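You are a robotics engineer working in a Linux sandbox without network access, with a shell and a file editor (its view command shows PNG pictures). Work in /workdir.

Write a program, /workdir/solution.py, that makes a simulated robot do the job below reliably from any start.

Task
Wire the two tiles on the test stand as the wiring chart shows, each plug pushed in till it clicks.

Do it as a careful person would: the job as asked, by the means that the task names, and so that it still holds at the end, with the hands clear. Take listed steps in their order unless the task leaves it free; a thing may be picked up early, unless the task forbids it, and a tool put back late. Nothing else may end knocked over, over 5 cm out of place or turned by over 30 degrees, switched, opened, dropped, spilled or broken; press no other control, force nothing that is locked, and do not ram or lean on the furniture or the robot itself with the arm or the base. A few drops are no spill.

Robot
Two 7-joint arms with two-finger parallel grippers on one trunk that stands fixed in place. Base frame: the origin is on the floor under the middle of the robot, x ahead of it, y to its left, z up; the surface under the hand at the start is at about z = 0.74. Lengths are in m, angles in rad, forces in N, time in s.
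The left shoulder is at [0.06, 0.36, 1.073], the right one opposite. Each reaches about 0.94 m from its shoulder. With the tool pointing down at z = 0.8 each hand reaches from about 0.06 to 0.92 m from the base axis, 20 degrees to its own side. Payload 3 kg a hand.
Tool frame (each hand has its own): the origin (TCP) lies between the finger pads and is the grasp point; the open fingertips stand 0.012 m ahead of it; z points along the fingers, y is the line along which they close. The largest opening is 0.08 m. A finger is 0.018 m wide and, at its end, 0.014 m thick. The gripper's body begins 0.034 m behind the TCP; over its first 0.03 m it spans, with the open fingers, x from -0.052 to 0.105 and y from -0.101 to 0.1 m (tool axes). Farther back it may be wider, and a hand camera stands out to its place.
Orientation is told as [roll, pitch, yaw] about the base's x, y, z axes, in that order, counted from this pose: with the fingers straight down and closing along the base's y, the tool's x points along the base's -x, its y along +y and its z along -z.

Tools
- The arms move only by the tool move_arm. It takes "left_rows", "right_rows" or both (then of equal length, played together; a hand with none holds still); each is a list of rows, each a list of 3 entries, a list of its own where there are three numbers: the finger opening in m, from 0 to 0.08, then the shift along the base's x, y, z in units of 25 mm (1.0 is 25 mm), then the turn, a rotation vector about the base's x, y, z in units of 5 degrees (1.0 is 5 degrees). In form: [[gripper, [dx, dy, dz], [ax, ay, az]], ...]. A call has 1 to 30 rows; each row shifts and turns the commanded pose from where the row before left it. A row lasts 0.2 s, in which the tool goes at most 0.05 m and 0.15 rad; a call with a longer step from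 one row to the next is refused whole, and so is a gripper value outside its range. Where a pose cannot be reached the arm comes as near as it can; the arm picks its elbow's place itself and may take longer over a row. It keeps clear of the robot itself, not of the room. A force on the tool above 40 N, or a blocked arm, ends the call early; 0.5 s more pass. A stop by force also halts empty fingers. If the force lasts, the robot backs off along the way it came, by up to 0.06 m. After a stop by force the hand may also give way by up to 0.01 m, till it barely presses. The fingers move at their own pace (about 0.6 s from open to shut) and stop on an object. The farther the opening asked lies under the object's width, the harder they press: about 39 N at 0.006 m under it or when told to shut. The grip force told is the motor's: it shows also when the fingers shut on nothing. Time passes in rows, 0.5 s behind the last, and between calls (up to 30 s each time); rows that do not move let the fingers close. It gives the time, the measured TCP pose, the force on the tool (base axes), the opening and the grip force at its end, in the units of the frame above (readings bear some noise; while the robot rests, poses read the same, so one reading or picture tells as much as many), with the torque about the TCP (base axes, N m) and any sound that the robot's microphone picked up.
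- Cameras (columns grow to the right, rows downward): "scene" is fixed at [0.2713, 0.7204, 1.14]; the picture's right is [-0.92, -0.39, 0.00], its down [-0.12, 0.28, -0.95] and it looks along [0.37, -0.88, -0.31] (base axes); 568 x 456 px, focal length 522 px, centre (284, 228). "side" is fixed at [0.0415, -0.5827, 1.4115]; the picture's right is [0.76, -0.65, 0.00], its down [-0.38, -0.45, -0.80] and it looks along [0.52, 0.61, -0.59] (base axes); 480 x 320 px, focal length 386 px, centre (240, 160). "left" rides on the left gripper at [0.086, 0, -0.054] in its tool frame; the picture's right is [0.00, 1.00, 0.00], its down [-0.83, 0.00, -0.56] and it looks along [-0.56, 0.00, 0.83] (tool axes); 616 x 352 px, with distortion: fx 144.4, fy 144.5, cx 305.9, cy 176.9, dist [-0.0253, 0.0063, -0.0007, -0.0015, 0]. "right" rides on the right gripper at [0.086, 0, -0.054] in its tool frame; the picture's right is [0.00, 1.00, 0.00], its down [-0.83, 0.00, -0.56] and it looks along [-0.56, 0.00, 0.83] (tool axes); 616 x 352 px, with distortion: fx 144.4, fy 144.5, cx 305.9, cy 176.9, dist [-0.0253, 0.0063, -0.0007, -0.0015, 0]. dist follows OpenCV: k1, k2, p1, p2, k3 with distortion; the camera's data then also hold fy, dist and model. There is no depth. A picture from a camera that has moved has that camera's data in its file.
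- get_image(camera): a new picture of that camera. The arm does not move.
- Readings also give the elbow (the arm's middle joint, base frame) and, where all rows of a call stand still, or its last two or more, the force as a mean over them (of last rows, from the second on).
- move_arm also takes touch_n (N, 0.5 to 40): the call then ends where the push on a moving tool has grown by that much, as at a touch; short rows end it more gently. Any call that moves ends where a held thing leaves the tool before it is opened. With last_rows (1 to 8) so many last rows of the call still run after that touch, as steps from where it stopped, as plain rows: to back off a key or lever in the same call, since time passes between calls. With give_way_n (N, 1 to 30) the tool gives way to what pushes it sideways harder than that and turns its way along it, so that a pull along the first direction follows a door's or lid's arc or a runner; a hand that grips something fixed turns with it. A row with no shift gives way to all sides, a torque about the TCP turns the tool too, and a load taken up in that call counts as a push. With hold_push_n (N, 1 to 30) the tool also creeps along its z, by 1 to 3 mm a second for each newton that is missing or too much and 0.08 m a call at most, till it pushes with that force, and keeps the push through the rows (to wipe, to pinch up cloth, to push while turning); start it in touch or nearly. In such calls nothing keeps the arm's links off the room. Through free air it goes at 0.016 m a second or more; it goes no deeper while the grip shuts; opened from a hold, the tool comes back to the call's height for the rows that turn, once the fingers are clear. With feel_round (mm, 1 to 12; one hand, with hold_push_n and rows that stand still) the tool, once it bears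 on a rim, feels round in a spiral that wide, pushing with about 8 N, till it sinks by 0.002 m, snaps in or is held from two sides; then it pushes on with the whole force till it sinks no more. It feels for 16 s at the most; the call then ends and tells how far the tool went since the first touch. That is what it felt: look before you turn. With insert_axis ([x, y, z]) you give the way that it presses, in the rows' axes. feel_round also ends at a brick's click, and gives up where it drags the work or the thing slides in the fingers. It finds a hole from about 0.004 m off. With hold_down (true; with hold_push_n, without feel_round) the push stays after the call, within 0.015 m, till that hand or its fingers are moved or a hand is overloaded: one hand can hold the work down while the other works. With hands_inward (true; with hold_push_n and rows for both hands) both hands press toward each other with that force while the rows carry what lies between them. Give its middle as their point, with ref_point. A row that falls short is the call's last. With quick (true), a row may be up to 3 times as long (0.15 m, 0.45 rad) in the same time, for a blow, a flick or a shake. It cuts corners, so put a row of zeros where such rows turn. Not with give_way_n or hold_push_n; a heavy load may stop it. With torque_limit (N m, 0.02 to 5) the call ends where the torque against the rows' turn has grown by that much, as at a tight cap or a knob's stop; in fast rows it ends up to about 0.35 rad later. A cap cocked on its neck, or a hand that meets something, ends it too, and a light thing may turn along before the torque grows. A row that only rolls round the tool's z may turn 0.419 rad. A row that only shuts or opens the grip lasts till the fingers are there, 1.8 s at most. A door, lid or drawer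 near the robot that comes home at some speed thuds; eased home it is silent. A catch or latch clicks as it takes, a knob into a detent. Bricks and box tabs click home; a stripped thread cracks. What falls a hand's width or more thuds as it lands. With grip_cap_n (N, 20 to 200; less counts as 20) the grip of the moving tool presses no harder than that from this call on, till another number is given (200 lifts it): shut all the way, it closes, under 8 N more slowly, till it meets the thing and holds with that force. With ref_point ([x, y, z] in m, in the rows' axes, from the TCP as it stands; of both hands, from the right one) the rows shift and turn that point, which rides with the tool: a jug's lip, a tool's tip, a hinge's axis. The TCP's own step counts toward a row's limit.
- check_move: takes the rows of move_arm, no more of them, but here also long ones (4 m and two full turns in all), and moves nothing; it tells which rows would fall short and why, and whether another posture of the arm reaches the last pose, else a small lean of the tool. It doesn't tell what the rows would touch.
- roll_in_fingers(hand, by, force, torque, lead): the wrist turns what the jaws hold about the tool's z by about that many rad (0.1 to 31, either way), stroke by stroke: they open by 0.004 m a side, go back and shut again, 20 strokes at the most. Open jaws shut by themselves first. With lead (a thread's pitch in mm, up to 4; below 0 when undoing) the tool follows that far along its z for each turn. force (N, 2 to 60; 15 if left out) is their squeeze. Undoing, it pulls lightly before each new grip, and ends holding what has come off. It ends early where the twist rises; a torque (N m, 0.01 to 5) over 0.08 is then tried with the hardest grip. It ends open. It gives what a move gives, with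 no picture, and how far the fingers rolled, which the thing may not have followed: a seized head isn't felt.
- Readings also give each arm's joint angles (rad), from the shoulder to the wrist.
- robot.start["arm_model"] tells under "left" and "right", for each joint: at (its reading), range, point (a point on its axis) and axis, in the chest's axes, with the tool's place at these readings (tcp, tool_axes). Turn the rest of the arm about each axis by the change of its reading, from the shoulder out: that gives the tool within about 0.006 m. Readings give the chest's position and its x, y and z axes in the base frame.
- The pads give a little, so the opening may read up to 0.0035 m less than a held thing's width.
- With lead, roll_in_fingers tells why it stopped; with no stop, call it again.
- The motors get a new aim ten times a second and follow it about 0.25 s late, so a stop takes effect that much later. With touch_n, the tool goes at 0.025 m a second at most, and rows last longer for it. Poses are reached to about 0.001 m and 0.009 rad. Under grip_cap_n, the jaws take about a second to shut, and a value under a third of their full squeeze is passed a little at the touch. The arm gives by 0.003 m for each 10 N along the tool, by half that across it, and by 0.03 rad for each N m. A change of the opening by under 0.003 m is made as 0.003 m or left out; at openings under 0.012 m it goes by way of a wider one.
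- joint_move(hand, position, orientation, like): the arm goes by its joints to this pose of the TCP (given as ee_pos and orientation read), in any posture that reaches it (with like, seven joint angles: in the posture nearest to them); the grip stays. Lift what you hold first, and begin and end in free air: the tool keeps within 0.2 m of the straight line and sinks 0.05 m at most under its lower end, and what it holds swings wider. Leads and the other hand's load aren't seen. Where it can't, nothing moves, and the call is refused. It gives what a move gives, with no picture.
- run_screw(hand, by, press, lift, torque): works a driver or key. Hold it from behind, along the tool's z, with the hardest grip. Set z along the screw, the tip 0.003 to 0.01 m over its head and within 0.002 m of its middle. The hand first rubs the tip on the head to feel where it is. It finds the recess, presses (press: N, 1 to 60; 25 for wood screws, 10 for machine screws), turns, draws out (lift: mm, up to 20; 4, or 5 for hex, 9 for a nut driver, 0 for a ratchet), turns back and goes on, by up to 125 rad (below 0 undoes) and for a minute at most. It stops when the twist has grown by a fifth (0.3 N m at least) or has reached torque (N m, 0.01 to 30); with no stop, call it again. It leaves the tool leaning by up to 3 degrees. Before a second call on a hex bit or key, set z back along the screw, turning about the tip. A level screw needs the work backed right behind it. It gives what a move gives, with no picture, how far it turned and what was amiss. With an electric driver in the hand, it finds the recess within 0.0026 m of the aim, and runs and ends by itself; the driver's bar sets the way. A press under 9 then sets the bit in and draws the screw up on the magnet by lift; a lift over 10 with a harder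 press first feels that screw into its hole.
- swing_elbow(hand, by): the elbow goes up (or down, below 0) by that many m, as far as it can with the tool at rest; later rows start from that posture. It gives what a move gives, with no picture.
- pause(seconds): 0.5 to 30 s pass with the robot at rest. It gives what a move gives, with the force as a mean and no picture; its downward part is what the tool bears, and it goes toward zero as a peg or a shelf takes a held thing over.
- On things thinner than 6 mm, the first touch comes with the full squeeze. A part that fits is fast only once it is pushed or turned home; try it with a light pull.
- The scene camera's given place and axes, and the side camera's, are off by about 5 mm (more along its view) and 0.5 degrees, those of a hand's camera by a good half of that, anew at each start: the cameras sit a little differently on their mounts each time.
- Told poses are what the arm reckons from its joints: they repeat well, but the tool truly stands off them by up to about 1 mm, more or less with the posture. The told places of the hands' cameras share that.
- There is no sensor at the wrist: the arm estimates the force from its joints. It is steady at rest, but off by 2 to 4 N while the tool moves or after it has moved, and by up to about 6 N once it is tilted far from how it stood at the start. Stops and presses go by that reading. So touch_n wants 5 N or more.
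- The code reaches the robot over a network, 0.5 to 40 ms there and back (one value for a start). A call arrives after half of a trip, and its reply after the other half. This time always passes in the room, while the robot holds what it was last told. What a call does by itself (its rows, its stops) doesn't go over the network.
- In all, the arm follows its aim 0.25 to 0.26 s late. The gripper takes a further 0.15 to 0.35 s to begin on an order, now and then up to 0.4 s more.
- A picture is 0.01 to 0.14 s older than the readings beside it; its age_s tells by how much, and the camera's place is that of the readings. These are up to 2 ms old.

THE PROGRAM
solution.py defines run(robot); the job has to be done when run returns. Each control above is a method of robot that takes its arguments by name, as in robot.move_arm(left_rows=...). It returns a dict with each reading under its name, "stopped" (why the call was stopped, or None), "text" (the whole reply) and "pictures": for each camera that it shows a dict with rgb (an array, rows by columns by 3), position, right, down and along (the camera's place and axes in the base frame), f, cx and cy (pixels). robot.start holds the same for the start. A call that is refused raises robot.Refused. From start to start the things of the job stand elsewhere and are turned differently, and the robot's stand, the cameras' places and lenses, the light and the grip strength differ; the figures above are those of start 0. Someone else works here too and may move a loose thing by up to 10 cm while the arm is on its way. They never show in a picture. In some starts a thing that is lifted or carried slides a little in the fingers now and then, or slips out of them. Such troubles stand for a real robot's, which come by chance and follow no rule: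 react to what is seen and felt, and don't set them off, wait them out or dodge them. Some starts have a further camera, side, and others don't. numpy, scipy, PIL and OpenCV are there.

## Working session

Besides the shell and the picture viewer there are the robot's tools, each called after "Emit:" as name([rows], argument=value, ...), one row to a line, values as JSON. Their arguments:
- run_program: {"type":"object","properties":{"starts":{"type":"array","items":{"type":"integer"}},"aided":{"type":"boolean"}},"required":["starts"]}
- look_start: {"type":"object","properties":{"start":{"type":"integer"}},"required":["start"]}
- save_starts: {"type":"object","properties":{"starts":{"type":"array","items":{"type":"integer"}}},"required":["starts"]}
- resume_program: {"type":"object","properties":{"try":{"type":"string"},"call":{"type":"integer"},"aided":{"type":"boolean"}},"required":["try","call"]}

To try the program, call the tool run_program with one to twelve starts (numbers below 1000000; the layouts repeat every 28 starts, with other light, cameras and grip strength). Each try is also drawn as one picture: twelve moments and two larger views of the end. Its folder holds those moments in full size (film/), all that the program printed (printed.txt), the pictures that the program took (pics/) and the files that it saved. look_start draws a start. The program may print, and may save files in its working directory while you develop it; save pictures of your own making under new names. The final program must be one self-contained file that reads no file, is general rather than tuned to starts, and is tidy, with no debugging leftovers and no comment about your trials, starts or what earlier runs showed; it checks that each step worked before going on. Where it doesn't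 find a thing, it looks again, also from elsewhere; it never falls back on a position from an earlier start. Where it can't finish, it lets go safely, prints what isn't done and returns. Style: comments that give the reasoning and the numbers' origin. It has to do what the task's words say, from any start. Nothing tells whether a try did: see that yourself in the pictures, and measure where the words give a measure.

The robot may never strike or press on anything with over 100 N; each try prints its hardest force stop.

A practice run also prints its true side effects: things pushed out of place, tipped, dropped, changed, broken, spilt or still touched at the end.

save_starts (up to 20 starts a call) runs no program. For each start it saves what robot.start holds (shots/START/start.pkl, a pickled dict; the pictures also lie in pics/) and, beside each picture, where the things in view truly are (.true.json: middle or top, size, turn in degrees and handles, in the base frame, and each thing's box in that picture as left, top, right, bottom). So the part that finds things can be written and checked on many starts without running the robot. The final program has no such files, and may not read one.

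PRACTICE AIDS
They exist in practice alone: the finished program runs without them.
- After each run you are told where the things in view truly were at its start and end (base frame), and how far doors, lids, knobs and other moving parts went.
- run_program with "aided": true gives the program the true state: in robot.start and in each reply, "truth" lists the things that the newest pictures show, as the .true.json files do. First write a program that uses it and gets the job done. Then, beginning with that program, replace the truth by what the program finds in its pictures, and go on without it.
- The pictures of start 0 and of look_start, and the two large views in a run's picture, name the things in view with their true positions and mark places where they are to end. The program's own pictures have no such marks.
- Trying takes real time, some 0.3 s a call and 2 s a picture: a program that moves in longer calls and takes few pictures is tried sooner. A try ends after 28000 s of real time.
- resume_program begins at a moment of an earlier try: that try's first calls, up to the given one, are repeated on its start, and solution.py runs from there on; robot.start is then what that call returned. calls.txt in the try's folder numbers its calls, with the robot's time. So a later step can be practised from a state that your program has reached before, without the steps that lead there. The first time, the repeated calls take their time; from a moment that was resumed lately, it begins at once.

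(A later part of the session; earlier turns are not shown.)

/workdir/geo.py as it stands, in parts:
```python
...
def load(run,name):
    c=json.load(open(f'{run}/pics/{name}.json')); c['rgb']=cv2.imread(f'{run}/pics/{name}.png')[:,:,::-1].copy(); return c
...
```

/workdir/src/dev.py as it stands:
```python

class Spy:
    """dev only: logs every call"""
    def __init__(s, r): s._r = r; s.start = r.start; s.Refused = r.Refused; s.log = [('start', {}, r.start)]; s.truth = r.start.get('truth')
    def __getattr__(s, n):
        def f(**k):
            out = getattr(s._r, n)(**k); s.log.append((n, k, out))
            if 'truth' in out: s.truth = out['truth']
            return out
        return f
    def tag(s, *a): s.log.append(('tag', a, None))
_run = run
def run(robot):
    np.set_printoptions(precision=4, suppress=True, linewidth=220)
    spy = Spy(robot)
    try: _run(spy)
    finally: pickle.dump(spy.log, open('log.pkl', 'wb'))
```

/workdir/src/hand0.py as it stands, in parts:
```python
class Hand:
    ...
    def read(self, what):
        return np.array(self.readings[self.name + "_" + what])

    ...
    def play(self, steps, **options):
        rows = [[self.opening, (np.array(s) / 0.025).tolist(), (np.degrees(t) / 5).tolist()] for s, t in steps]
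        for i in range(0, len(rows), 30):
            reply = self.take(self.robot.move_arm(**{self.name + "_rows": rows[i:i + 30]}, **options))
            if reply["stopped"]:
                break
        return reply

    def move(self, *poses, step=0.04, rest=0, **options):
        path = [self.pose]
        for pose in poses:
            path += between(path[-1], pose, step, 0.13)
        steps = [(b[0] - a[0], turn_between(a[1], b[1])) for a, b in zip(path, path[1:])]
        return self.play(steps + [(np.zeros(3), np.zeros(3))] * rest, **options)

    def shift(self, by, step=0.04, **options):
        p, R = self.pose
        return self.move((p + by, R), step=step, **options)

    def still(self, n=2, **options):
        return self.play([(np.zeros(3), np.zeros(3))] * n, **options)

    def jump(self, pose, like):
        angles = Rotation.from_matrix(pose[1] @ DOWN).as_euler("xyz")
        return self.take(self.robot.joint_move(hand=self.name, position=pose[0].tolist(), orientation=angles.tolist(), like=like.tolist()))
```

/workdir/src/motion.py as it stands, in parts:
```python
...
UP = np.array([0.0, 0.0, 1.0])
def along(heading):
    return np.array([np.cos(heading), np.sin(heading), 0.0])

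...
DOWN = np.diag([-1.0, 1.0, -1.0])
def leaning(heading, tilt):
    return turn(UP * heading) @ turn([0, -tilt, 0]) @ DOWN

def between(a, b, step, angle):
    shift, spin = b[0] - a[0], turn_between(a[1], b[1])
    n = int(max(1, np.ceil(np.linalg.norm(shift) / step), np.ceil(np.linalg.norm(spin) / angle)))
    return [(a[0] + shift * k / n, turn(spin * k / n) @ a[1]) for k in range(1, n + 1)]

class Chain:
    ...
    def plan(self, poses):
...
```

View /workdir/v/m.png

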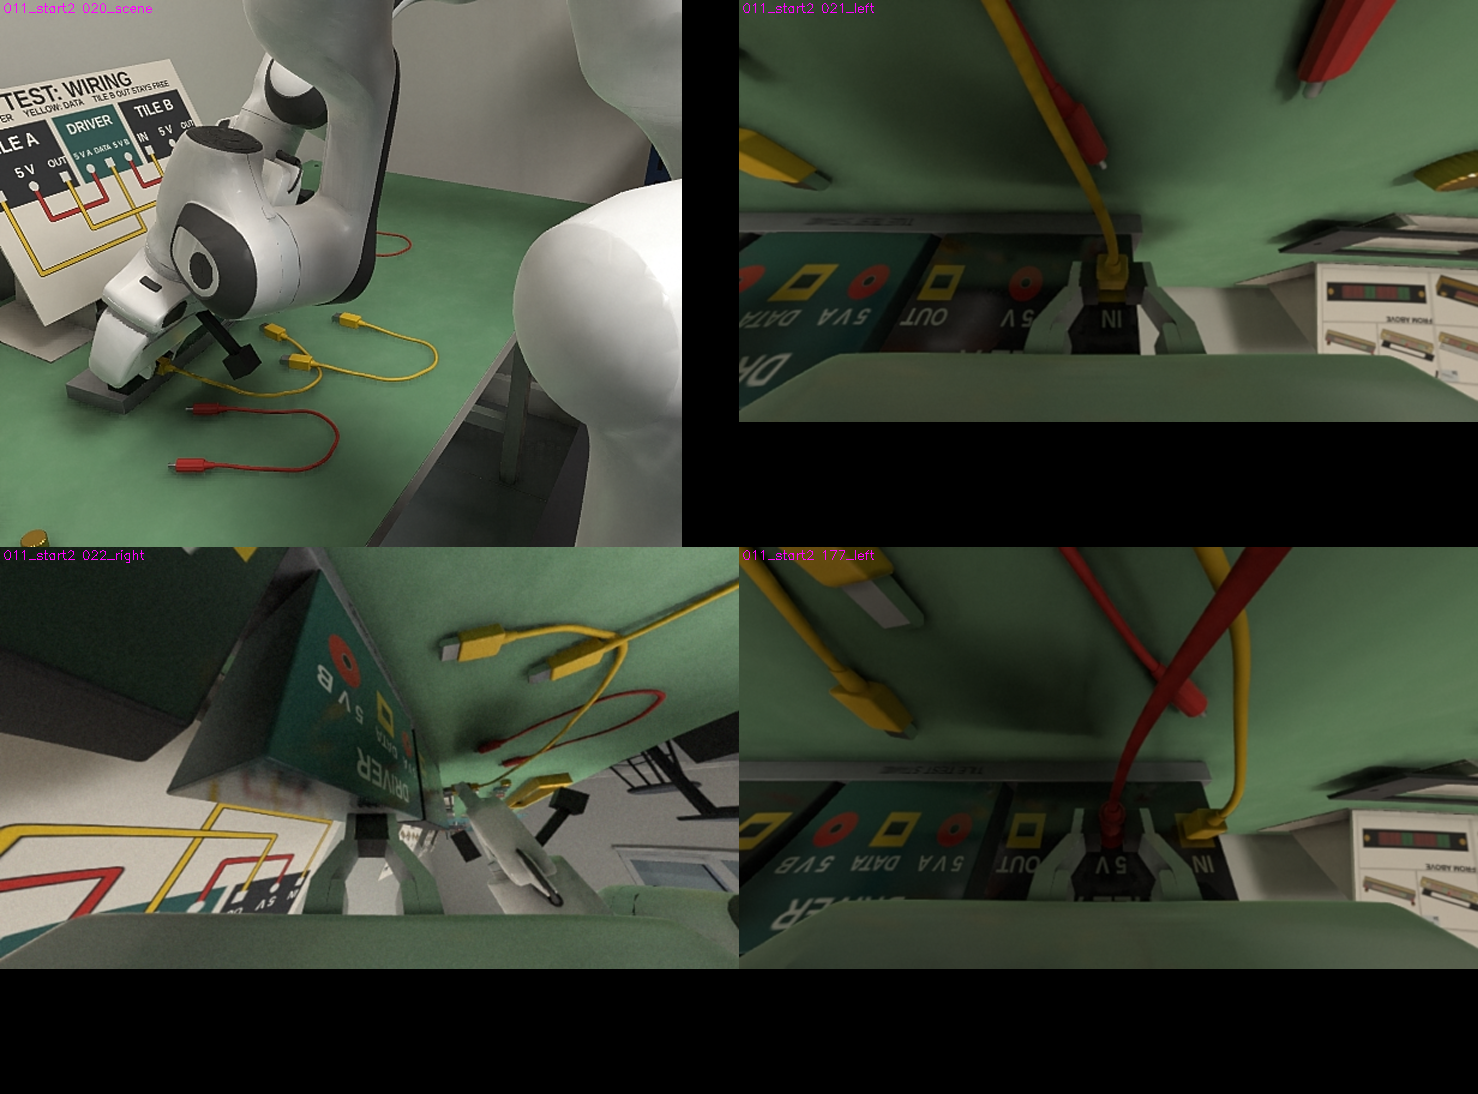

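```bash
cd /workdir; cat > src/job0.py <<'EOF'

rad = np.radians
SOCKETS = {"tile A IN": -0.222, "tile A 5V": -0.160, "tile A OUT": -0.098, "driver 5V A": -0.044, "driver DATA": 0.0,
           "driver 5V B": 0.044, "tile B IN": 0.098, "tile B 5V": 0.160, "tile B OUT": 0.222}
CHART = [("yellow", "tile A IN", "driver DATA"), ("yellow", "tile A OUT", "tile B IN"),
         ("red", "tile A 5V", "driver 5V A"), ("red", "driver 5V B", "tile B 5V")]
TABLE = 0.74
TILT = rad(23)
WIDTH = {"yellow": 0.0151, "red": 0.0125}
RIM = {"yellow": 0.0307, "red": 0.0268}

def wrap(a):
    return (a + np.pi) % (2 * np.pi) - np.pi

def grid(*spans):
    axes = [np.linspace(a, b, int(np.ceil((b - a) / 0.012)) + 1) for a, b in spans]
    return np.stack(np.meshgrid(*axes), -1).reshape(-1, 3)

HULL = np.vstack([grid((-0.022, 0.022), (-0.101, 0.101), (-0.046, -0.034)), grid((-0.032, 0.032), (-0.101, 0.101), (-0.11, -0.058)),
                  grid((-0.052, -0.03), (-0.03, 0.03), (-0.08, -0.044)), grid((0.075, 0.11), (-0.02, 0.02), (-0.09, -0.05)),
                  grid((-0.009, 0.009), (-0.03, 0.03), (-0.034, 0.012))])

class Stand:
    def __init__(self, origin, heading):
        self.origin, self.heading = np.array(origin, float), heading
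        self.inward, self.right = along(heading), along(heading - np.pi / 2)
        self.axes = np.array([self.right, -self.inward, UP])

    def point(self, u, d=0.0, h=0.0):
        return self.origin + np.array([u, d, h]) @ self.axes

    def local(self, p):
        return (p - self.origin) @ self.axes.T

class Plug:
    def __init__(self, colour, centre, heading, pitch=0.0):
        self.colour, self.centre, self.heading, self.pitch = colour, np.array(centre, float), wrap(heading), pitch

class Setback(Exception):
    pass

class Job:
    def __init__(self, robot):
        self.robot, self.readings = robot, dict(robot.start)
        self.left, self.right = Hand(robot, self.readings, "left"), Hand(robot, self.readings, "right")
        self.seated, self.stand = {}, None
        self.tag = robot.tag

    def other(self, hand):
        return self.right if hand is self.left else self.left

    def travel(self, hand, *poses):
        if hand.pose[0][2] < TABLE + 0.18:
            hand.shift(UP * (TABLE + 0.19 - hand.pose[0][2]))
        score, q = hand.chain.plan(list(poses) + [poses[-1]])
        try:
            r = hand.jump(poses[0], q)
        except self.robot.Refused as e:
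            self.tag('refused', str(e))
            r = hand.move(poses[0])
        if score < 0 or r['stopped']: self.tag('travel', hand.name, round(score, 2), r['stopped'])

    def park(self, hand):
        pose = (np.array([0.47, 0.33 * hand.side, 1.08]), DOWN)
        if np.linalg.norm(hand.pose[0] - pose[0]) > 0.01:
            self.travel(hand, pose)

    def photo(self, hand, tag):
        hand.still(1)
        self.tag('pic', tag)
        r = self.robot.get_image(camera=hand.name)
        leads = []
        for t in r['truth']:
            if 'stand' in t['name']:
                sy = rad(t['yaw'] + 90); self.stand = Stand(np.array(t['centre']) - along(sy) * 0.042 + [0, 0, 0.001], sy)
            if t['name'].endswith('lead'): leads.append([])
            elif t['name'].endswith('plug') and leads: leads[-1].append(Plug('yellow' if 'data' in t['name'] else 'red', t['centre'], rad(t['yaw'] + 90), rad(t['tilt'] - 90)))
        return leads

    def clearance(self, pose):
        points = self.stand.local(pose[0] + HULL @ pose[1].T)
        boxes = [((-0.25, -0.085, -1), (0.25, 0, 0.06))] + [((SOCKETS[s] - 0.008, 0, -1), (SOCKETS[s] + 0.008, 0.04, 0.007)) for s in self.seated]
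        return min(np.linalg.norm(np.maximum(0, np.maximum(low - points, points - high)), axis=1).min() for low, high in np.array(boxes))

    def overview(self, u):
        hand = self.left if self.stand.point(u)[1] > 0 else self.right
        self.park(self.other(hand))
        self.travel(hand, (self.stand.point(u, 0.125, 0.13), leaning(self.stand.heading, rad(-10))))
        return self.photo(hand, 'over')

    def loc(self, p):
        l = self.stand.local(p.centre); return '(%.3f %.3f %.3f h%.0f p%.0f)' % (l[0], l[1], p.centre[2], np.degrees(wrap(p.heading - self.stand.heading)), np.degrees(p.pitch))

    def route(self, grasp, socket):
        st, u = self.stand, SOCKETS[socket]
        p, R = grasp
        level = leaning(st.heading, TILT)
        here = st.local(p)
        lifted = st.point(here[0], here[1], 0.045)
        stage = st.point(u, 0.05, 0.04)
        path = [(lifted, R), (stage, level)]
        if min(self.clearance(x) for x in between(*path, 0.02, 0.15)) < 0.006:
            path.insert(1, (st.point(here[0], max(here[1], 0.08), 0.045), level))
        return path

    def choose_grasp(self, plug, socket):
        u = SOCKETS[socket]
        hands = [h for h in (self.left, self.right) if h.side * u <= 0]
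        hands.sort(key=lambda h: -h.side * (plug.centre[1] + self.stand.point(u)[1]))
        for slew in (0, 12, -12, 24, -24, 36, -36):
            heading = plug.heading + rad(slew)
            grasp = (plug.centre - 0.003 * along(plug.heading) + 0.0085 * UP, leaning(heading, TILT))
            if self.clearance(grasp) < 0.004:
                continue
            for hand in hands:
                poses = [(grasp[0] + UP * 0.18, grasp[1]), grasp] + self.route(grasp, socket) + [(self.stand.point(u, 0.017, 0.008), leaning(self.stand.heading, TILT))]
                if hand.chain.plan(poses)[0] > -0.05:
                    return hand, poses, slew
        raise Setback('no grasp')

    def connect(self, plug, socket):
        hand, poses, slew = self.choose_grasp(plug, socket)
        self.tag('pick', socket, hand.name, self.loc(plug), slew)
        self.park(self.other(hand))
        self.travel(hand, *poses)
        p, R = poses[1]
        hand.opening = 0.028
        hand.move((p + UP * 0.125, R)); self.photo(hand, 'above')
        hand.move((p + UP * 0.05, R)); seen = sum(self.photo(hand, 'near'), [])
        now = min(seen, key=lambda x: np.linalg.norm(x.centre - plug.centre))
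        if np.linalg.norm(now.centre - plug.centre) > 0.003: raise Setback('moved ' + self.loc(now))
        r = hand.move((p, R), touch_n=12)
        if r['stopped']: self.tag('down', r['stopped'][:90], (hand.pose[0] - p) * 1e3, hand.read('force'))
        hand.opening = 0; hand.still(1); above = hand.pose[0][2] - plug.centre[2]
        if abs(hand.read('width') - WIDTH[plug.colour]) > 0.0005: self.tag('width', hand.read('width'))
        def held(tag):
            seen = sum(self.photo(hand, tag), []); P, R = hand.pose
            now = min(seen, key=lambda x: np.linalg.norm(x.centre - P)); hd = np.arctan2(-R[1, 0], -R[0, 0])
            e = (now.centre - P) @ np.array([along(hd), along(hd + np.pi / 2), UP]).T - [0.003, 0, -above]
            if np.abs(e).max() > 0.0016 or abs(now.pitch) > rad(2.5): self.tag('slid', tag, e * 1e3, np.degrees(now.pitch), hand.read('width'))
            return e
        r = hand.move(poses[2], step=0.02); held('lifted')
        if hand.read('width') < 0.008: raise Setback('lost at lift ' + str(r['stopped']))
        r = hand.move(*poses[3:-1], step=0.02)
        self.tag('carry', r['stopped'], hand.read('force'))
        if hand.read('width') < 0.008: raise Setback('lost in carry')
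        st, u, holder = self.stand, SOCKETS[socket], self.other(hand)
        spot, lean = st.point(u - holder.side * 0.22, -0.013, 0.076), st.heading - holder.side * rad(60)
        spot = st.point(np.clip(st.local(spot)[0], -0.225, 0.225), -0.013, 0.076)
        Rh = leaning(lean, rad(30))
        self.travel(holder, (spot + UP * 0.1 - along(lean) * 0.04, Rh), (spot, Rh))
        holder.opening = 0
        holder.move((spot + UP * 0.008, Rh))
        r = holder.still(2, hold_push_n=25, hold_down=True, insert_axis=[0, 0, -1])
        if abs(holder.read('force')[2] - 25) > 5 or np.linalg.norm(holder.pose[0] - spot) > 0.003: self.tag('hold', holder.read('force'), holder.pose[0] - spot, r['stopped'])
        e = held('stage'); level = leaning(st.heading, TILT)
        try:
            aim = st.point(u, RIM[plug.colour] + 0.004 + e[0] * (abs(e[0]) > 0.0016), above - e[2] * (abs(e[2]) > 0.0016))
            hand.move((aim + UP * 0.015 - st.inward * 0.004, level), (aim, level), step=0.015); hand.move((aim, level)); held('front')
            f0 = hand.read('force'); out = ''; snap = False
            for k in range(16):
                r = hand.play([(st.inward * (0.005 if k < 2 else 0.002), np.zeros(3))]); f = -(hand.read('force') - f0) @ st.inward; d = st.local(hand.pose[0])[1]
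                out += ' %.0f:%.0f' % (d * 1e3, f)
                snap = 'heard' in r
                if snap or r['stopped'] or f > 36 or (f > 12 and d > RIM[plug.colour] - 0.002): break
            self.tag('push', snap, r.get('heard'), r['stopped'], out if not snap else out[-12:])
            if not r['stopped']: hand.play([(-st.inward * max(0, f - 4) * 0.00036, np.zeros(3))])
            self.seated[socket] = plug.colour
            hand.opening = 0.026; hand.still(1)
            hand.shift(UP * 0.06 - st.inward * 0.015)
        finally:
            holder.shift(UP * 0.09)

    def work(self):
        self.park(self.right)
        self.travel(self.left, (np.array([0.5, 0.05, 0.98]), leaning(0, rad(10)))); self.photo(self.left, 'survey')
        for hand in (self.left, self.right):
            self.park(self.other(hand)); st = self.stand; s = -hand.side
            views = [(st.point(s * u, d, h), leaning(st.heading + rad(y) * s, rad(t))) for u, d, h, y, t in ((0.12, 0.08, 0.13, 0, 10), (0.1, 0.06, 0.08, 0, 0), (0.06, 0.10, 0.06, -25, 23), (0.06, 0.05, 0.02, 0, 23), (0.16, 0.05, 0.02, 0, 23), (0.16, 0.10, 0.06, 25, 23))]
            self.travel(hand, *views)
            for v in views:
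                hand.move(v, rest=1); self.photo(hand, 'cal')
        for colour, a, b in CHART:
            try:
                mid = (SOCKETS[a] + SOCKETS[b]) / 2
                loose = lambda l: [p for p in l if p.centre[2] < 0.795 or self.stand.local(p.centre)[1] > 0.025]
                U = lambda p: self.stand.local(p.centre)[0]
                u0 = mid * (1.8 if colour == 'red' else 0.7)
                for attempt in range(3):
                    leads = [l for l in self.overview(u0) if l and l[0].colour == colour and len(loose(l)) == 2]
                    lead = sorted(min(leads, key=lambda l: U(l[0]) + U(l[1])), key=U)
                    def cost(i, s):
                        gap = self.stand.point(SOCKETS[s], 0.04) - (lead[1 - i].centre - along(lead[1 - i].heading) * 0.025)
                        side = (U(lead[1 - i]) - SOCKETS[s]) * (1 if i == 0 else -1)
                        return max(0, np.linalg.norm(gap) - 0.17) + 1.5 * max(0, 0.07 - side) + 0.04 * ((i == 0) != (s == a)) + 0.05 * abs(U(lead[i]) - SOCKETS[s])
                    i, s = min([(i, s) for i in (0, 1) for s in (a, b)], key=lambda x: cost(*x))
                    self.tag('lead', colour, self.loc(lead[0]), self.loc(lead[1]), i, s, round(cost(i, s), 3))
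                    try:
                        self.connect(lead[i], s); break
                    except Setback as e:
                        self.tag('SETBACK', str(e))
                        if 'no grasp' in str(e):
                            i, s = 1 - i, (b if s == a else a); self.connect(lead[i], s); break
                        for h in (self.left, self.right): h.opening = 0.028; h.still(1)
                for attempt in range(3):
                    leads = [l for l in self.overview((U(lead[1 - i]) + SOCKETS[s]) / 2) if l and l[0].colour == colour and len(l) == 2 and len(loose(l)) == 1]
                    l = min(leads, key=lambda l: min(np.linalg.norm(p.centre - self.stand.point(SOCKETS[s])) for p in l))
                    try:
                        self.connect(loose(l)[0], b if s == a else a); break
                    except Setback as e:
                        self.tag('SETBACK', str(e), self.loc(loose(l)[0]))
                        if 'no grasp' in str(e): break
                        for h in (self.left, self.right): h.opening = 0.028; h.still(1)
            except (Setback, ValueError) as e:
                self.tag('GAVE UP', a, repr(e))
        self.overview(-0.1); self.overview(0.1)
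        self.park(self.right); self.park(self.left)

def run(robot):
    Job(robot).work()
EOF
cat > tags.py <<'EOF'
import sys,pickle,numpy as np
np.set_printoptions(precision=1,suppress=True,linewidth=220)
skip=set(sys.argv[1].split(','))
for run in sys.argv[2:]:
    print('=====',run)
    try: L=pickle.load(open(run+'/log.pkl','rb'))
    except Exception as e: print(e); continue
    for n,k,r in L:
        if n=='tag' and k[0] not in skip:
            if k[0]=='carry' and k[1] is None and np.linalg.norm(k[2])<6: continue
            if k[0]=='push' and k[1] and 'ok' in skip: continue
            print(' ',*k)
EOF
cat src/motion.py src/hand0.py src/job0.py src/dev.py > solution.py
```

```text
(no output)
```

Emit:
run_program(starts=[0,1], aided=true)

```text
start 0: the program ran to its end; ended at 360 s after 356 calls; force stops 3, the hardest at 40 N; side effects: none; picture: runs/012_start0/film.png
truly, at the start (base frame, m): power lead middle [0.429, 0.149, 0.743]; power plug middle [0.491, 0.235, 0.747], turned -63.0 degrees; power plug middle [0.535, 0.149, 0.747], turned -63.0 degrees; data lead middle [0.515, 0.081, 0.743]; data plug middle [0.609, 0.141, 0.747], turned -88.0 degrees; data plug middle [0.612, 0.045, 0.747], turned -88.0 degrees; data lead middle [0.504, -0.097, 0.743]; data plug middle [0.604, -0.056, 0.747], turned -94.0 degrees; data plug middle [0.597, -0.152, 0.747], turned -94.0 degrees; power lead middle [0.516, -0.362, 0.743]; power plug middle [0.585, -0.282, 0.747], turned -68.0 degrees; power plug middle [0.621, -0.371, 0.747], turned -68.0 degrees; tile test stand middle [0.731, -0.058, 0.801], turned -97.0 degrees; thumb nut middle [0.52, 0.418, 0.747], turned -90.0 degrees; thumb nut middle [0.59, 0.418, 0.747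], turned -90.0 degrees
truly, at the end (base frame, m): power lead middle [0.608, 0.049, 0.79]; power plug middle [0.68, -0.006, 0.802], turned -99.0 degrees; power plug middle [0.694, 0.108, 0.802], turned -95.0 degrees; data lead middle [0.615, 0.066, 0.78]; data plug middle [0.705, 0.169, 0.802], turned -97.0 degrees; data plug middle [0.676, -0.05, 0.802], turned -98.0 degrees; data lead middle [0.592, -0.039, 0.787]; data plug middle [0.689, 0.046, 0.802], turned -97.0 degrees; data plug middle [0.663, -0.147, 0.802], turned -99.0 degrees; power lead middle [0.586, -0.131, 0.784]; power plug middle [0.653, -0.209, 0.802], turned -98.0 degrees; power plug middle [0.669, -0.094, 0.802], turned -97.0 degrees; thumb nut middle [0.52, 0.418, 0.747], turned -90.0 degrees; thumb nut middle [0.59, 0.418, 0.747], turned -90.0 degrees; controller card middle [0.518, 0.48, 0.747], turned -90.0 degrees; buzzer middle [0.59, 0.48, 0.753], turned -90.0 degrees

start 1: the program ran to its end; ended at 368 s after 357 calls; force stops 1, the hardest at 40 N; side effects: none; picture: runs/012_start1/film.png
truly, at the start (base frame, m): power lead middle [0.525, 0.283, 0.743]; power plug middle [0.631, 0.283, 0.747], turned -117.0 degrees; power plug middle [0.588, 0.198, 0.747], turned -117.0 degrees; data lead middle [0.449, -0.023, 0.744]; data plug middle [0.554, 0.003, 0.747], turned -102.0 degrees; data plug middle [0.533, -0.091, 0.747], turned -103.0 degrees; data lead middle [0.5, -0.08, 0.743]; data plug middle [0.606, -0.062, 0.747], turned -107.0 degrees; data plug middle [0.579, -0.154, 0.747], turned -107.0 degrees; power lead middle [0.501, -0.25, 0.743]; power plug middle [0.607, -0.262, 0.747], turned -123.0 degrees; power plug middle [0.554,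 -0.342, 0.747], turned -123.0 degrees; tile test stand middle [0.742, -0.008, 0.801], turned -83.0 degrees; thumb nut middle [0.52, 0.418, 0.747], turned -90.0 degrees; thumb nut middle [0.59, 0.418, 0.747], turned -90.0 degrees; controller card middle [0.518, 0.48, 0.747], turned -90.0 degrees
truly, at the end (base frame, m): power lead middle [0.593, 0.082, 0.79]; power plug middle [0.675, 0.029, 0.802], turned -85.0 degrees; power plug middle [0.667, 0.143, 0.802], turned -81.0 degrees; data lead middle [0.596, 0.086, 0.787]; data plug middle [0.662, 0.205, 0.802], turned -82.0 degrees; data plug middle [0.687, -0.014, 0.802], turned -85.0 degrees; data lead middle [0.603, -0.024, 0.786]; data plug middle [0.676, 0.082, 0.802], turned -82.0 degrees; data plug middle [0.698, -0.112, 0.802], turned -85.0 degrees; power lead middle [0.621, -0.11, 0.785]; power plug middle [0.703, -0.174, 0.802], turned -84.0 degrees; power plug middle [0.69, -0.059, 0.802], turned -83.0 degrees; thumb nut middle [0.52, 0.418, 0.747], turned -90.0 degrees; thumb nut middle [0.59, 0.418, 0.747], turned -90.0 degrees; controller card middle [0.518, 0.48, 0.747], turned -90.0 degrees; buzzer middle [0.59, 0.48, 0.753], turned -90.0 degrees
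```

```bash
cd /workdir; python tags.py pic runs/012_*
```

```text
===== runs/012_start0
  lead yellow (-0.183 0.103 0.747 h9 p0) (-0.088 0.089 0.747 h9 p0) 0 tile A IN 0.002
  pick tile A IN left (-0.183 0.103 0.747 h9 p0) 0
  hold [-1.3 -0.4  5.4] [ 0.  0. -0.] None
  push True snap None  18:18 15:15
  pick driver DATA right (-0.094 0.083 0.747 h-30 p0) 0
  hold [ 1.8 -0.5  0.4] [ 0.  0. -0.] stopped in row 2 (left hand): the force on the tool passed its limit at 40 N (the readings are from after the stop); the commanded pose is now the measured one
  push True snap None  20:13 17:12
  lead yellow (0.013 0.084 0.747 h3 p0) (0.110 0.080 0.747 h3 p0) 1 tile B IN 0.001
  pick tile B IN right (0.110 0.080 0.747 h3 p0) 0
  hold [ 1.5 -1.9  0.8] [ 0.  0. -0.] stopped in row 2 (left hand): the force on the tool passed its limit at 40 N (the readings are from after the stop); the commanded pose is now the measured one
  push True snap None  21:20 18:15
  pick tile A OUT left (0.013 0.084 0.747 h4 p0) 0
  hold [-2.1 -0.4  6.1] [-0.  0. -0.] None
  push True snap None 1 18:10 16:9
  lead red (-0.262 0.232 0.747 h34 p0) (-0.182 0.178 0.747 h34 p0) 1 tile A 5V 0.108
  pick tile A 5V left (-0.182 0.178 0.747 h34 p0) 0
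  hold [-1.1 -0.7  1.5] [-0.  0. -0.] stopped in row 2 (right hand): the force on the tool passed its limit at 40 N (the readings are from after the stop); the commanded pose is now the measured one
  push True snap None  19:10 17:10
  pick driver 5V A left (-0.264 0.227 0.747 h85 p0) 0
  slid lifted [-0.2  0.4 -0.4] 4.0 0.0127
  hold [-3.3  0.2  7.8] [ 0.  0. -0.] None
  slid stage [ 0.4 -0.2 -0.3] 3.0000000000000004 0.0127
  slid front [-0.1  0.5 -0.4] 3.0000000000000004 0.0127
  push True snap None  20:10 18:11
  lead red (0.240 0.076 0.747 h29 p0) (0.324 0.029 0.747 h29 p0) 0 tile B 5V 0.059
  pick tile B 5V right (0.240 0.076 0.747 h29 p0) 0
  hold [0.5 0.2 3.9] [-0.  0. -0.] None
  push True snap None  23:17 19:14
  pick driver 5V B right (0.320 0.026 0.747 h-22 p0) 24
  hold [ 1.6 -1.3  3.6] [ 0. -0. -0.] None
  push True snap None  20:10 18:11
===== runs/012_start1
  lead yellow (-0.034 0.143 0.747 h-19 p0) (0.057 0.176 0.747 h-20 p-1) 1 driver DATA 0.057
  pick driver DATA right (0.057 0.176 0.747 h-20 p-1) 0
  hold [0.3 2.6 4.2] [ 0.  0. -0.] None
  slid stage [ 1.9 -0.   0. ] 0.0 0.0151
  push True snap None  21:20 18:16
  pick tile A IN left (-0.037 0.134 0.747 h24 p-1) 0
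  hold [-1.1  1.2  6. ] [-0. -0. -0.] None
  push True snap None  17:12 15:13
  lead yellow (0.037 0.100 0.747 h-24 p0) (0.125 0.138 0.747 h-24 p0) 1 tile B IN 0.015
  pick tile B IN right (0.125 0.138 0.747 h-24 p0) 0
  hold [0.2 2.8 4.8] [ 0.  0. -0.] None
  push True snap None  18:14 16:13
  pick tile A OUT left (0.039 0.097 0.747 h-5 p0) 0
  hold [-1.1  0.   6.4] [ 0. -0. -0.] None
  push True snap None  19:14 15:12
  lead red (-0.302 0.033 0.747 h-34 p0) (-0.223 0.086 0.747 h-34 p0) 1 tile A 5V 0.043
  pick tile A 5V left (-0.223 0.086 0.747 h-34 p0) 0
  hold [-2.8 -0.1  5.1] [-0. -0. -0.] None
  push True snap None  20:14 18:14
  pick driver 5V A left (-0.298 0.030 0.747 h13 p0) -36
  slid lifted [2.6 0.2 0.2] 0.0 0.0128
  hold [-1.4 -0.1  7.4] [-0.  0. -0.] None
  slid stage [3.4 0.  0.6] 0.0 0.0128
  slid front [ 2.7 -0.6 -0.1] 0.0 0.0128
  push False None None  30:2 26:9 26:13
  lead red (0.236 0.123 0.747 h-40 p0) (0.309 0.185 0.747 h-40 p0) 0 tile B 5V 0.092
  pick tile B 5V right (0.236 0.123 0.747 h-40 p0) 0
  hold [0.9 1.8 1.2] [ 0. -0. -0.] stopped in row 2 (left hand): the force on the tool passed its limit at 40 N (the readings are from after the stop); the commanded pose is now the measured one
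  push True snap None  21:10 19:11
  pick driver 5V B right (0.310 0.182 0.747 h-68 p0) 0
  hold [-0.7  2.5  8.5] [-0.  0. -0.] None
  push True snap None  20:17 18:17
```

```bash
cd /workdir; python - <<'EOF'
s=open('src/job0.py').read()
a=s.index("        holder.move((spot + UP * 0.008, Rh))"); b=s.index("        e = held('stage')")
s=s[:a]+"""        holder.move((spot + UP * 0.005, Rh)); holder.still(1); h0 = holder.read('force'); hs = ''
        for k in range(7):
            miss = 24 - (holder.read('force') - h0)[2]
            if miss < 4: break
            r = holder.play([(-UP * min(0.005, miss * 0.00028), np.zeros(3))]); hs += ' %.1f:%.0f' % ((holder.pose[0] - spot)[2] * 1e3, (holder.read('force') - h0)[2])
        self.tag('hold', hs, r['stopped'])
"""+s[b:]
s=s.replace("(f > 12 and d > RIM[plug.colour] - 0.002)","(f > 16 and d - e[0] > RIM[plug.colour] - 0.0015)").replace("out if not snap else out[-12:])","out if not snap else out[-12:], holder.read('force') - h0)")
open('src/job0.py','w').write(s)
EOF
cat src/motion.py src/hand0.py src/job0.py src/dev.py > solution.py
```

```text
(no output)
```

Emit:
run_program(starts=[2,3,4,5,6,7,8,9], aided=true)

```text
start 2: the program ran to its end; ended at 240 s after 261 calls; force stops 2, the hardest at 44 N; side effects: test stand tipped; test stand was pushed out of place; picture: runs/013_start2/film.png
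truly, at the start (base frame, m): power lead middle [0.432, 0.231, 0.743]; power plug middle [0.49, 0.32, 0.747], turned -60.0 degrees; power plug middle [0.538, 0.237, 0.747], turned -60.0 degrees; data lead middle [0.474, 0.104, 0.743]; data plug middle [0.571, 0.15, 0.747], turned -91.0 degrees; data plug middle [0.57, 0.054, 0.747], turned -91.0 degrees; data lead middle [0.4, 0.02, 0.744]; data plug middle [0.496, 0.07, 0.747], turned -89.0 degrees; data plug middle [0.497, -0.026, 0.747], turned -89.0 degrees; power lead middle [0.592, -0.31, 0.743]; power plug middle [0.68, -0.252, 0.747], turned -83.0 degrees; power plug middle [0.691, -0.347, 0.747], turned -83.0 degrees; tile test stand middle [0.68, 0.042, 0.801], turned -85.0 degrees; wiring chart middle [0.87, 0.039, 0.898], turned -91.0 degrees
truly, at the end (base frame, m): power lead middle [0.446, 0.202, 0.747]; power plug middle [0.491, 0.321, 0.747], turned -35.0 degrees; power plug middle [0.545, 0.198, 0.749], turned -55.0 degrees; data lead middle [0.622, 0.041, 0.852]; data plug middle [0.624, 0.147, 0.837], turned -55.0 degrees; data plug middle [0.694, 0.014, 0.834], turned -70.0 degrees; data lead middle [0.56, -0.046, 0.806]; data plug middle [0.576, 0.061, 0.762], turned -134.0 degrees; data plug middle [0.436, -0.105, 0.749], turned -75.0 degrees; power lead middle [0.592, -0.31, 0.743]; power plug middle [0.68, -0.252, 0.747], turned -83.0 degrees; power plug middle [0.691, -0.347, 0.747], turned -83.0 degrees; thumb nut middle [0.47, 0.468, 0.747], turned -90.0 degrees; thumb nut middle [0.54, 0.468, 0.747], turned -90.0 degrees; controller card middle [0.468, 0.53, 0.747], turned -90.0 degrees; buzzer middle [0.54, 0.53, 0.753], turned -90.0 degrees

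start 3: the program ran to its end; ended at 323 s after 324 calls; force stops 1, the hardest at 40 N; side effects: none; picture: runs/013_start3/film.png
truly, at the start (base frame, m): power lead middle [0.535, 0.086, 0.744]; power plug middle [0.625, 0.144, 0.747], turned -83.0 degrees; power plug middle [0.634, 0.048, 0.747], turned -83.0 degrees; data lead middle [0.608, 0.081, 0.743]; data plug middle [0.7, 0.138, 0.747], turned -85.0 degrees; data plug middle [0.709, 0.042, 0.747], turned -85.0 degrees; data lead middle [0.603, -0.106, 0.743]; data plug middle [0.699, -0.061, 0.747], turned -92.0 degrees; data plug middle [0.7, -0.157, 0.747], turned -92.0 degrees; power lead middle [0.608, -0.141, 0.744]; power plug middle [0.71, -0.111, 0.747], turned -99.0 degrees; power plug middle [0.692, -0.205, 0.747], turned -102.0 degrees; thumb nut middle [0.62, 0.418, 0.747], turned -90.0 degrees; thumb nut middle [0.69, 0.418, 0.747], turned -90.0 degrees; controller card middle [0.618, 0.48, 0.747], turned -90.0 degrees; buzzer middle [0.69, 0.48, 0.753], turned -90.0 degrees
truly, at the end (base frame, m): power lead middle [0.659, 0.079, 0.785]; power plug middle [0.757, 0.097, 0.802], turned -92.0 degrees; power plug middle [0.728, 0.101, 0.752], turned -48.0 degrees; data lead middle [0.696, 0.057, 0.792]; data plug middle [0.761, 0.158, 0.802], turned -91.0 degrees; data plug middle [0.756, -0.063, 0.802], turned -93.0 degrees; data lead middle [0.66, -0.098, 0.758]; data plug middle [0.744, -0.006, 0.747], turned -72.0 degrees; data plug middle [0.754, -0.161, 0.802], turned -92.0 degrees; power lead middle [0.645, -0.171, 0.768]; power plug middle [0.724, -0.113, 0.747], turned -92.0 degrees; power plug middle [0.75, -0.223, 0.802], turned -91.0 degrees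; thumb nut middle [0.62, 0.418, 0.747], turned -90.0 degrees; controller card middle [0.618, 0.48, 0.747], turned -90.0 degrees; thumb nut middle [0.69, 0.418, 0.747], turned -90.0 degrees; sign surround middle [0.53, 0.585, 0.752], turned -90.0 degrees

start 4: the program ran to its end; ended at 399 s after 403 calls; force stops 1, the hardest at 40 N; side effects: none; picture: runs/013_start4/film.png
truly, at the start (base frame, m): power lead middle [0.694, 0.325, 0.743]; power plug middle [0.8, 0.329, 0.747], turned -115.0 degrees; power plug middle [0.76, 0.242, 0.747], turned -115.0 degrees; data lead middle [0.622, 0.031, 0.743]; data plug middle [0.711, 0.071, 0.747], turned -83.0 degrees; data plug middle [0.722, -0.025, 0.747], turned -83.0 degrees; data lead middle [0.551, -0.069, 0.743]; data plug middle [0.649, -0.025, 0.747], turned -92.0 degrees; data plug middle [0.645, -0.121, 0.747], turned -92.0 degrees; power lead middle [0.571, -0.229, 0.743]; power plug middle [0.674, -0.205, 0.747], turned -104.0 degrees; power plug middle [0.652, -0.298, 0.747], turned -104.0 degrees; thumb nut middle [0.62, 0.418, 0.747], turned -90.0 degrees
truly, at the end (base frame, m): power lead middle [0.705, 0.053, 0.79]; power plug middle [0.786, -0.005, 0.802], turned -90.0 degrees; power plug middle [0.782, 0.11, 0.802], turned -86.0 degrees; data lead middle [0.71, 0.067, 0.782]; data plug middle [0.782, 0.172, 0.802], turned -87.0 degrees; data plug middle [0.79, -0.049, 0.802], turned -90.0 degrees; data lead middle [0.696, -0.026, 0.764]; data plug middle [0.787, 0.048, 0.802], turned -88.0 degrees; data plug middle [0.779, -0.133, 0.747], turned -121.0 degrees; power lead middle [0.717, -0.139, 0.788]; power plug middle [0.794, -0.209, 0.802], turned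 -88.0 degrees; power plug middle [0.79, -0.093, 0.802], turned -88.0 degrees; thumb nut middle [0.62, 0.418, 0.747], turned -90.0 degrees; controller card middle [0.618, 0.48, 0.747], turned -90.0 degrees; thumb nut middle [0.69, 0.418, 0.747], turned -90.0 degrees; sign surround middle [0.53, 0.585, 0.752], turned -90.0 degrees

start 5: the program ran to its end; ended at 376 s after 378 calls; force stops 0; side effects: none; picture: runs/013_start5/film.png
truly, at the start (base frame, m): power lead middle [0.614, 0.253, 0.743]; power plug middle [0.712, 0.293, 0.747], turned -95.0 degrees; power plug middle [0.704, 0.197, 0.747], turned -95.0 degrees; data lead middle [0.497, 0.021, 0.743]; data plug middle [0.599, 0.056, 0.747], turned -97.0 degrees; data plug middle [0.587, -0.039, 0.747], turned -97.0 degrees; data lead middle [0.527, -0.16, 0.743]; data plug middle [0.604, -0.086, 0.747], turned -72.0 degrees; data plug middle [0.633, -0.177, 0.747], turned -72.0 degrees; power lead middle [0.461, -0.295, 0.743]; power plug middle [0.562, -0.264, 0.747], turned -100.0 degrees; power plug middle [0.545, -0.359, 0.747], turned -100.0 degrees; tile test stand middle [0.756, -0.078, 0.801], turned -91.0 degrees; thumb nut middle [0.59, 0.368, 0.747], turned -90.0 degrees; thumb nut middle [0.52, 0.368, 0.747], turned -90.0 degrees
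truly, at the end (base frame, m): power lead middle [0.622, 0.065, 0.767]; power plug middle [0.699, -0.033, 0.802], turned -92.0 degrees; power plug middle [0.698, 0.188, 0.747], turned 136.0 degrees; data lead middle [0.625, 0.035, 0.786]; data plug middle [0.706, 0.144, 0.802], turned -90.0 degrees; data plug middle [0.701, -0.077, 0.802], turned -92.0 degrees; data lead middle [0.616, -0.075, 0.786]; data plug middle [0.703, 0.021, 0.802], turned -91.0 degrees; data plug middle [0.699, -0.175, 0.802], turned -92.0 degrees; power lead middle [0.622, -0.162, 0.785]; power plug middle [0.695, -0.237, 0.802], turned -93.0 degrees; power plug middle [0.697, -0.121, 0.802], turned -91.0 degrees; thumb nut middle [0.52, 0.368, 0.747], turned -90.0 degrees; controller card middle [0.518, 0.43, 0.747], turned -90.0 degrees; thumb nut middle [0.59, 0.368, 0.747], turned -90.0 degrees; buzzer middle [0.59, 0.43, 0.753], turned -90.0 degrees

start 6: the program ran to its end; ended at 406 s after 400 calls; force stops 0; side effects: none; picture: runs/013_start6/film.png
truly, at the start (base frame, m): power lead middle [0.539, 0.267, 0.743]; power plug middle [0.608, 0.348, 0.747], turned -67.0 degrees; power plug middle [0.645, 0.259, 0.747], turned -67.0 degrees; data lead middle [0.57, 0.005, 0.744]; data plug middle [0.672, 0.04, 0.747], turned -97.0 degrees; data plug middle [0.66, -0.056, 0.747], turned -98.0 degrees; data lead middle [0.569, -0.065, 0.743]; data plug middle [0.665, -0.017, 0.747], turned -90.0 degrees; data plug middle [0.665, -0.113, 0.747], turned -90.0 degrees; power lead middle [0.524, -0.259, 0.743]; power plug middle [0.61, -0.196, 0.747], turned -81.0 degrees; power plug middle [0.626, -0.291, 0.747], turned -81.0 degrees; tile test stand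 middle [0.777, 0.069, 0.801], turned -95.0 degrees; thumb nut middle [0.57, 0.468, 0.747], turned -90.0 degrees; thumb nut middle [0.64, 0.468, 0.747], turned -90.0 degrees
truly, at the end (base frame, m): power lead middle [0.652, 0.169, 0.783]; power plug middle [0.724, 0.118, 0.802], turned -96.0 degrees; power plug middle [0.732, 0.232, 0.801], turned -93.0 degrees; data lead middle [0.692, 0.187, 0.786]; data plug middle [0.721, 0.074, 0.802], turned -97.0 degrees; data plug middle [0.74, 0.295, 0.802], turned -96.0 degrees; data lead middle [0.65, 0.082, 0.779]; data plug middle [0.714, -0.024, 0.802], turned -96.0 degrees; data plug middle [0.73, 0.171, 0.802], turned -94.0 degrees; power lead middle [0.639, -0.008, 0.784]; power plug middle [0.707, -0.086, 0.802], turned -96.0 degrees; power plug middle [0.716, 0.03, 0.801], turned -95.0 degrees; thumb nut middle [0.57, 0.468, 0.747], turned -90.0 degrees; thumb nut middle [0.64, 0.468, 0.747], turned -90.0 degrees; controller card middle [0.568, 0.53, 0.747], turned -90.0 degrees; buzzer middle [0.64, 0.53, 0.753], turned -90.0 degrees

start 7: the program ran to its end; ended at 352 s after 355 calls; force stops 0; side effects: none; picture: runs/013_start7/film.png
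truly, at the start (base frame, m): power lead middle [0.387, 0.152, 0.743]; power plug middle [0.467, 0.221, 0.747], turned -76.0 degrees; power plug middle [0.491, 0.129, 0.747], turned -76.0 degrees; data lead middle [0.468, -0.006, 0.743]; data plug middle [0.563, 0.044, 0.747], turned -88.0 degrees; data plug middle [0.565, -0.051, 0.747], turned -88.0 degrees; data lead middle [0.44, -0.143, 0.743]; data plug middle [0.541, -0.106, 0.747], turned -96.0 degrees; data plug middle [0.531, -0.201, 0.747], turned -96.0 degrees; power lead middle [0.441, -0.315, 0.743]; power plug middle [0.547, -0.315, 0.747], turned -117.0 degrees; power plug middle [0.504, -0.4, 0.747], turned -117.0 degrees; tile test stand middle [0.681, -0.067, 0.801], turned -89.0 degrees; wiring chart middle [0.866, -0.089, 0.898], turned -88.0 degrees
truly, at the end (base frame, m): power lead middle [0.544, 0.023, 0.792]; power plug middle [0.623, -0.024, 0.802], turned -89.0 degrees; power plug middle [0.621, 0.091, 0.802], turned -87.0 degrees; data lead middle [0.547, 0.041, 0.782]; data plug middle [0.621, 0.153, 0.802], turned -88.0 degrees; data plug middle [0.626, -0.068, 0.802], turned -91.0 degrees; data lead middle [0.485, -0.169, 0.743]; data plug middle [0.542, -0.106, 0.747], turned -90.0 degrees; data plug middle [0.608, -0.175, 0.747], turned -73.0 degrees; power lead middle [0.551, -0.158, 0.783]; power plug middle [0.628, -0.228, 0.802], turned -90.0 degrees; power plug middle [0.625, -0.112, 0.802], turned -89.0 degrees; thumb nut middle [0.47, 0.368, 0.747], turned -90.0 degrees; thumb nut middle [0.54, 0.368, 0.747], turned -90.0 degrees; controller card middle [0.468, 0.43, 0.747], turned -90.0 degrees; buzzer middle [0.54, 0.43, 0.753], turned -90.0 degrees

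start 8: the program ran to its end; ended at 351 s after 356 calls; force stops 0; side effects: none; picture: runs/013_start8/film.png
truly, at the start (base frame, m): power lead middle [0.426, 0.211, 0.743]; power plug middle [0.526, 0.247, 0.747], turned -97.0 degrees; power plug middle [0.515, 0.152, 0.747], turned -96.0 degrees; data lead middle [0.563, 0.066, 0.743]; data plug middle [0.657, 0.117, 0.747], turned -88.0 degrees; data plug middle [0.66, 0.021, 0.747], turned -88.0 degrees; data lead middle [0.539, -0.078, 0.743]; data plug middle [0.647, -0.08, 0.747], turned -118.0 degrees; data plug middle [0.603, -0.165, 0.747], turned -117.0 degrees; power lead middle [0.479, -0.265, 0.743]; power plug middle [0.573, -0.217, 0.747], turned -90.0 degrees; power plug middle [0.573, -0.313, 0.747], turned -90.0 degrees; tile test stand middle [0.75, -0.071, 0.801], turned -91.0 degrees; thumb nut middle [0.59, 0.418, 0.747], turned -90.0 degrees; thumb nut middle [0.52, 0.418, 0.747], turned -90.0 degrees
truly, at the end (base frame, m): power lead middle [0.621, 0.017, 0.79]; power plug middle [0.694, -0.025, 0.802], turned -93.0 degrees; power plug middle [0.697, 0.09, 0.802], turned -89.0 degrees; data lead middle [0.62, 0.044, 0.784]; data plug middle [0.701, 0.152, 0.802], turned -90.0 degrees; data plug middle [0.695, -0.069, 0.802], turned -93.0 degrees; data lead middle [0.579, -0.137, 0.762]; data plug middle [0.649, -0.084, 0.747], turned -93.0 degrees; data plug middle [0.692, -0.167, 0.802], turned -91.0 degrees; power lead middle [0.615, -0.152, 0.791]; power plug middle [0.688, -0.229, 0.802], turned -93.0 degrees; power plug middle [0.692, -0.114, 0.802], turned -91.0 degrees; thumb nut middle [0.52, 0.418, 0.747], turned -90.0 degrees; thumb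 nut middle [0.59, 0.418, 0.747], turned -90.0 degrees; controller card middle [0.518, 0.48, 0.747], turned -90.0 degrees; buzzer middle [0.59, 0.48, 0.753], turned -90.0 degrees

start 9: the program ran to its end; ended at 417 s after 418 calls; force stops 0; side effects: none; picture: runs/013_start9/film.png
truly, at the start (base frame, m): power lead middle [0.522, 0.281, 0.743]; power plug middle [0.628, 0.28, 0.747], turned -118.0 degrees; power plug middle [0.584, 0.195, 0.747], turned -117.0 degrees; data lead middle [0.574, 0.082, 0.743]; data plug middle [0.661, 0.145, 0.747], turned -81.0 degrees; data plug middle [0.676, 0.05, 0.747], turned -81.0 degrees; data lead middle [0.545, -0.126, 0.743]; data plug middle [0.619, -0.048, 0.747], turned -70.0 degrees; data plug middle [0.652, -0.138, 0.747], turned -70.0 degrees; power lead middle [0.519, -0.233, 0.743]; power plug middle [0.621, -0.206, 0.747], turned -102.0 degrees; power plug middle [0.601, -0.3, 0.747], turned -102.0 degrees; tile test stand middle [0.794, -0.005, 0.801], turned -85.0 degrees
truly, at the end (base frame, m): power lead middle [0.648, 0.087, 0.792]; power plug middle [0.733, 0.035, 0.802], turned -87.0 degrees; power plug middle [0.724, 0.149, 0.801], turned -83.0 degrees; data lead middle [0.653, 0.095, 0.781]; data plug middle [0.721, 0.211, 0.802], turned -83.0 degrees; data plug middle [0.739, -0.009, 0.802], turned -88.0 degrees; data lead middle [0.655, -0.016, 0.786]; data plug middle [0.731, 0.088, 0.802], turned -84.0 degrees; data plug middle [0.748, -0.107, 0.802], turned -86.0 degrees; power lead middle [0.67, -0.102, 0.783]; power plug middle [0.75, -0.169, 0.802], turned -87.0 degrees; power plug middle [0.741, -0.054, 0.802], turned -85.0 degrees; thumb nut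 middle [0.57, 0.468, 0.747], turned -90.0 degrees; thumb nut middle [0.64, 0.468, 0.747], turned -90.0 degrees; controller card middle [0.568, 0.53, 0.747], turned -90.0 degrees; buzzer middle [0.64, 0.53, 0.753], turned -90.0 degrees
```

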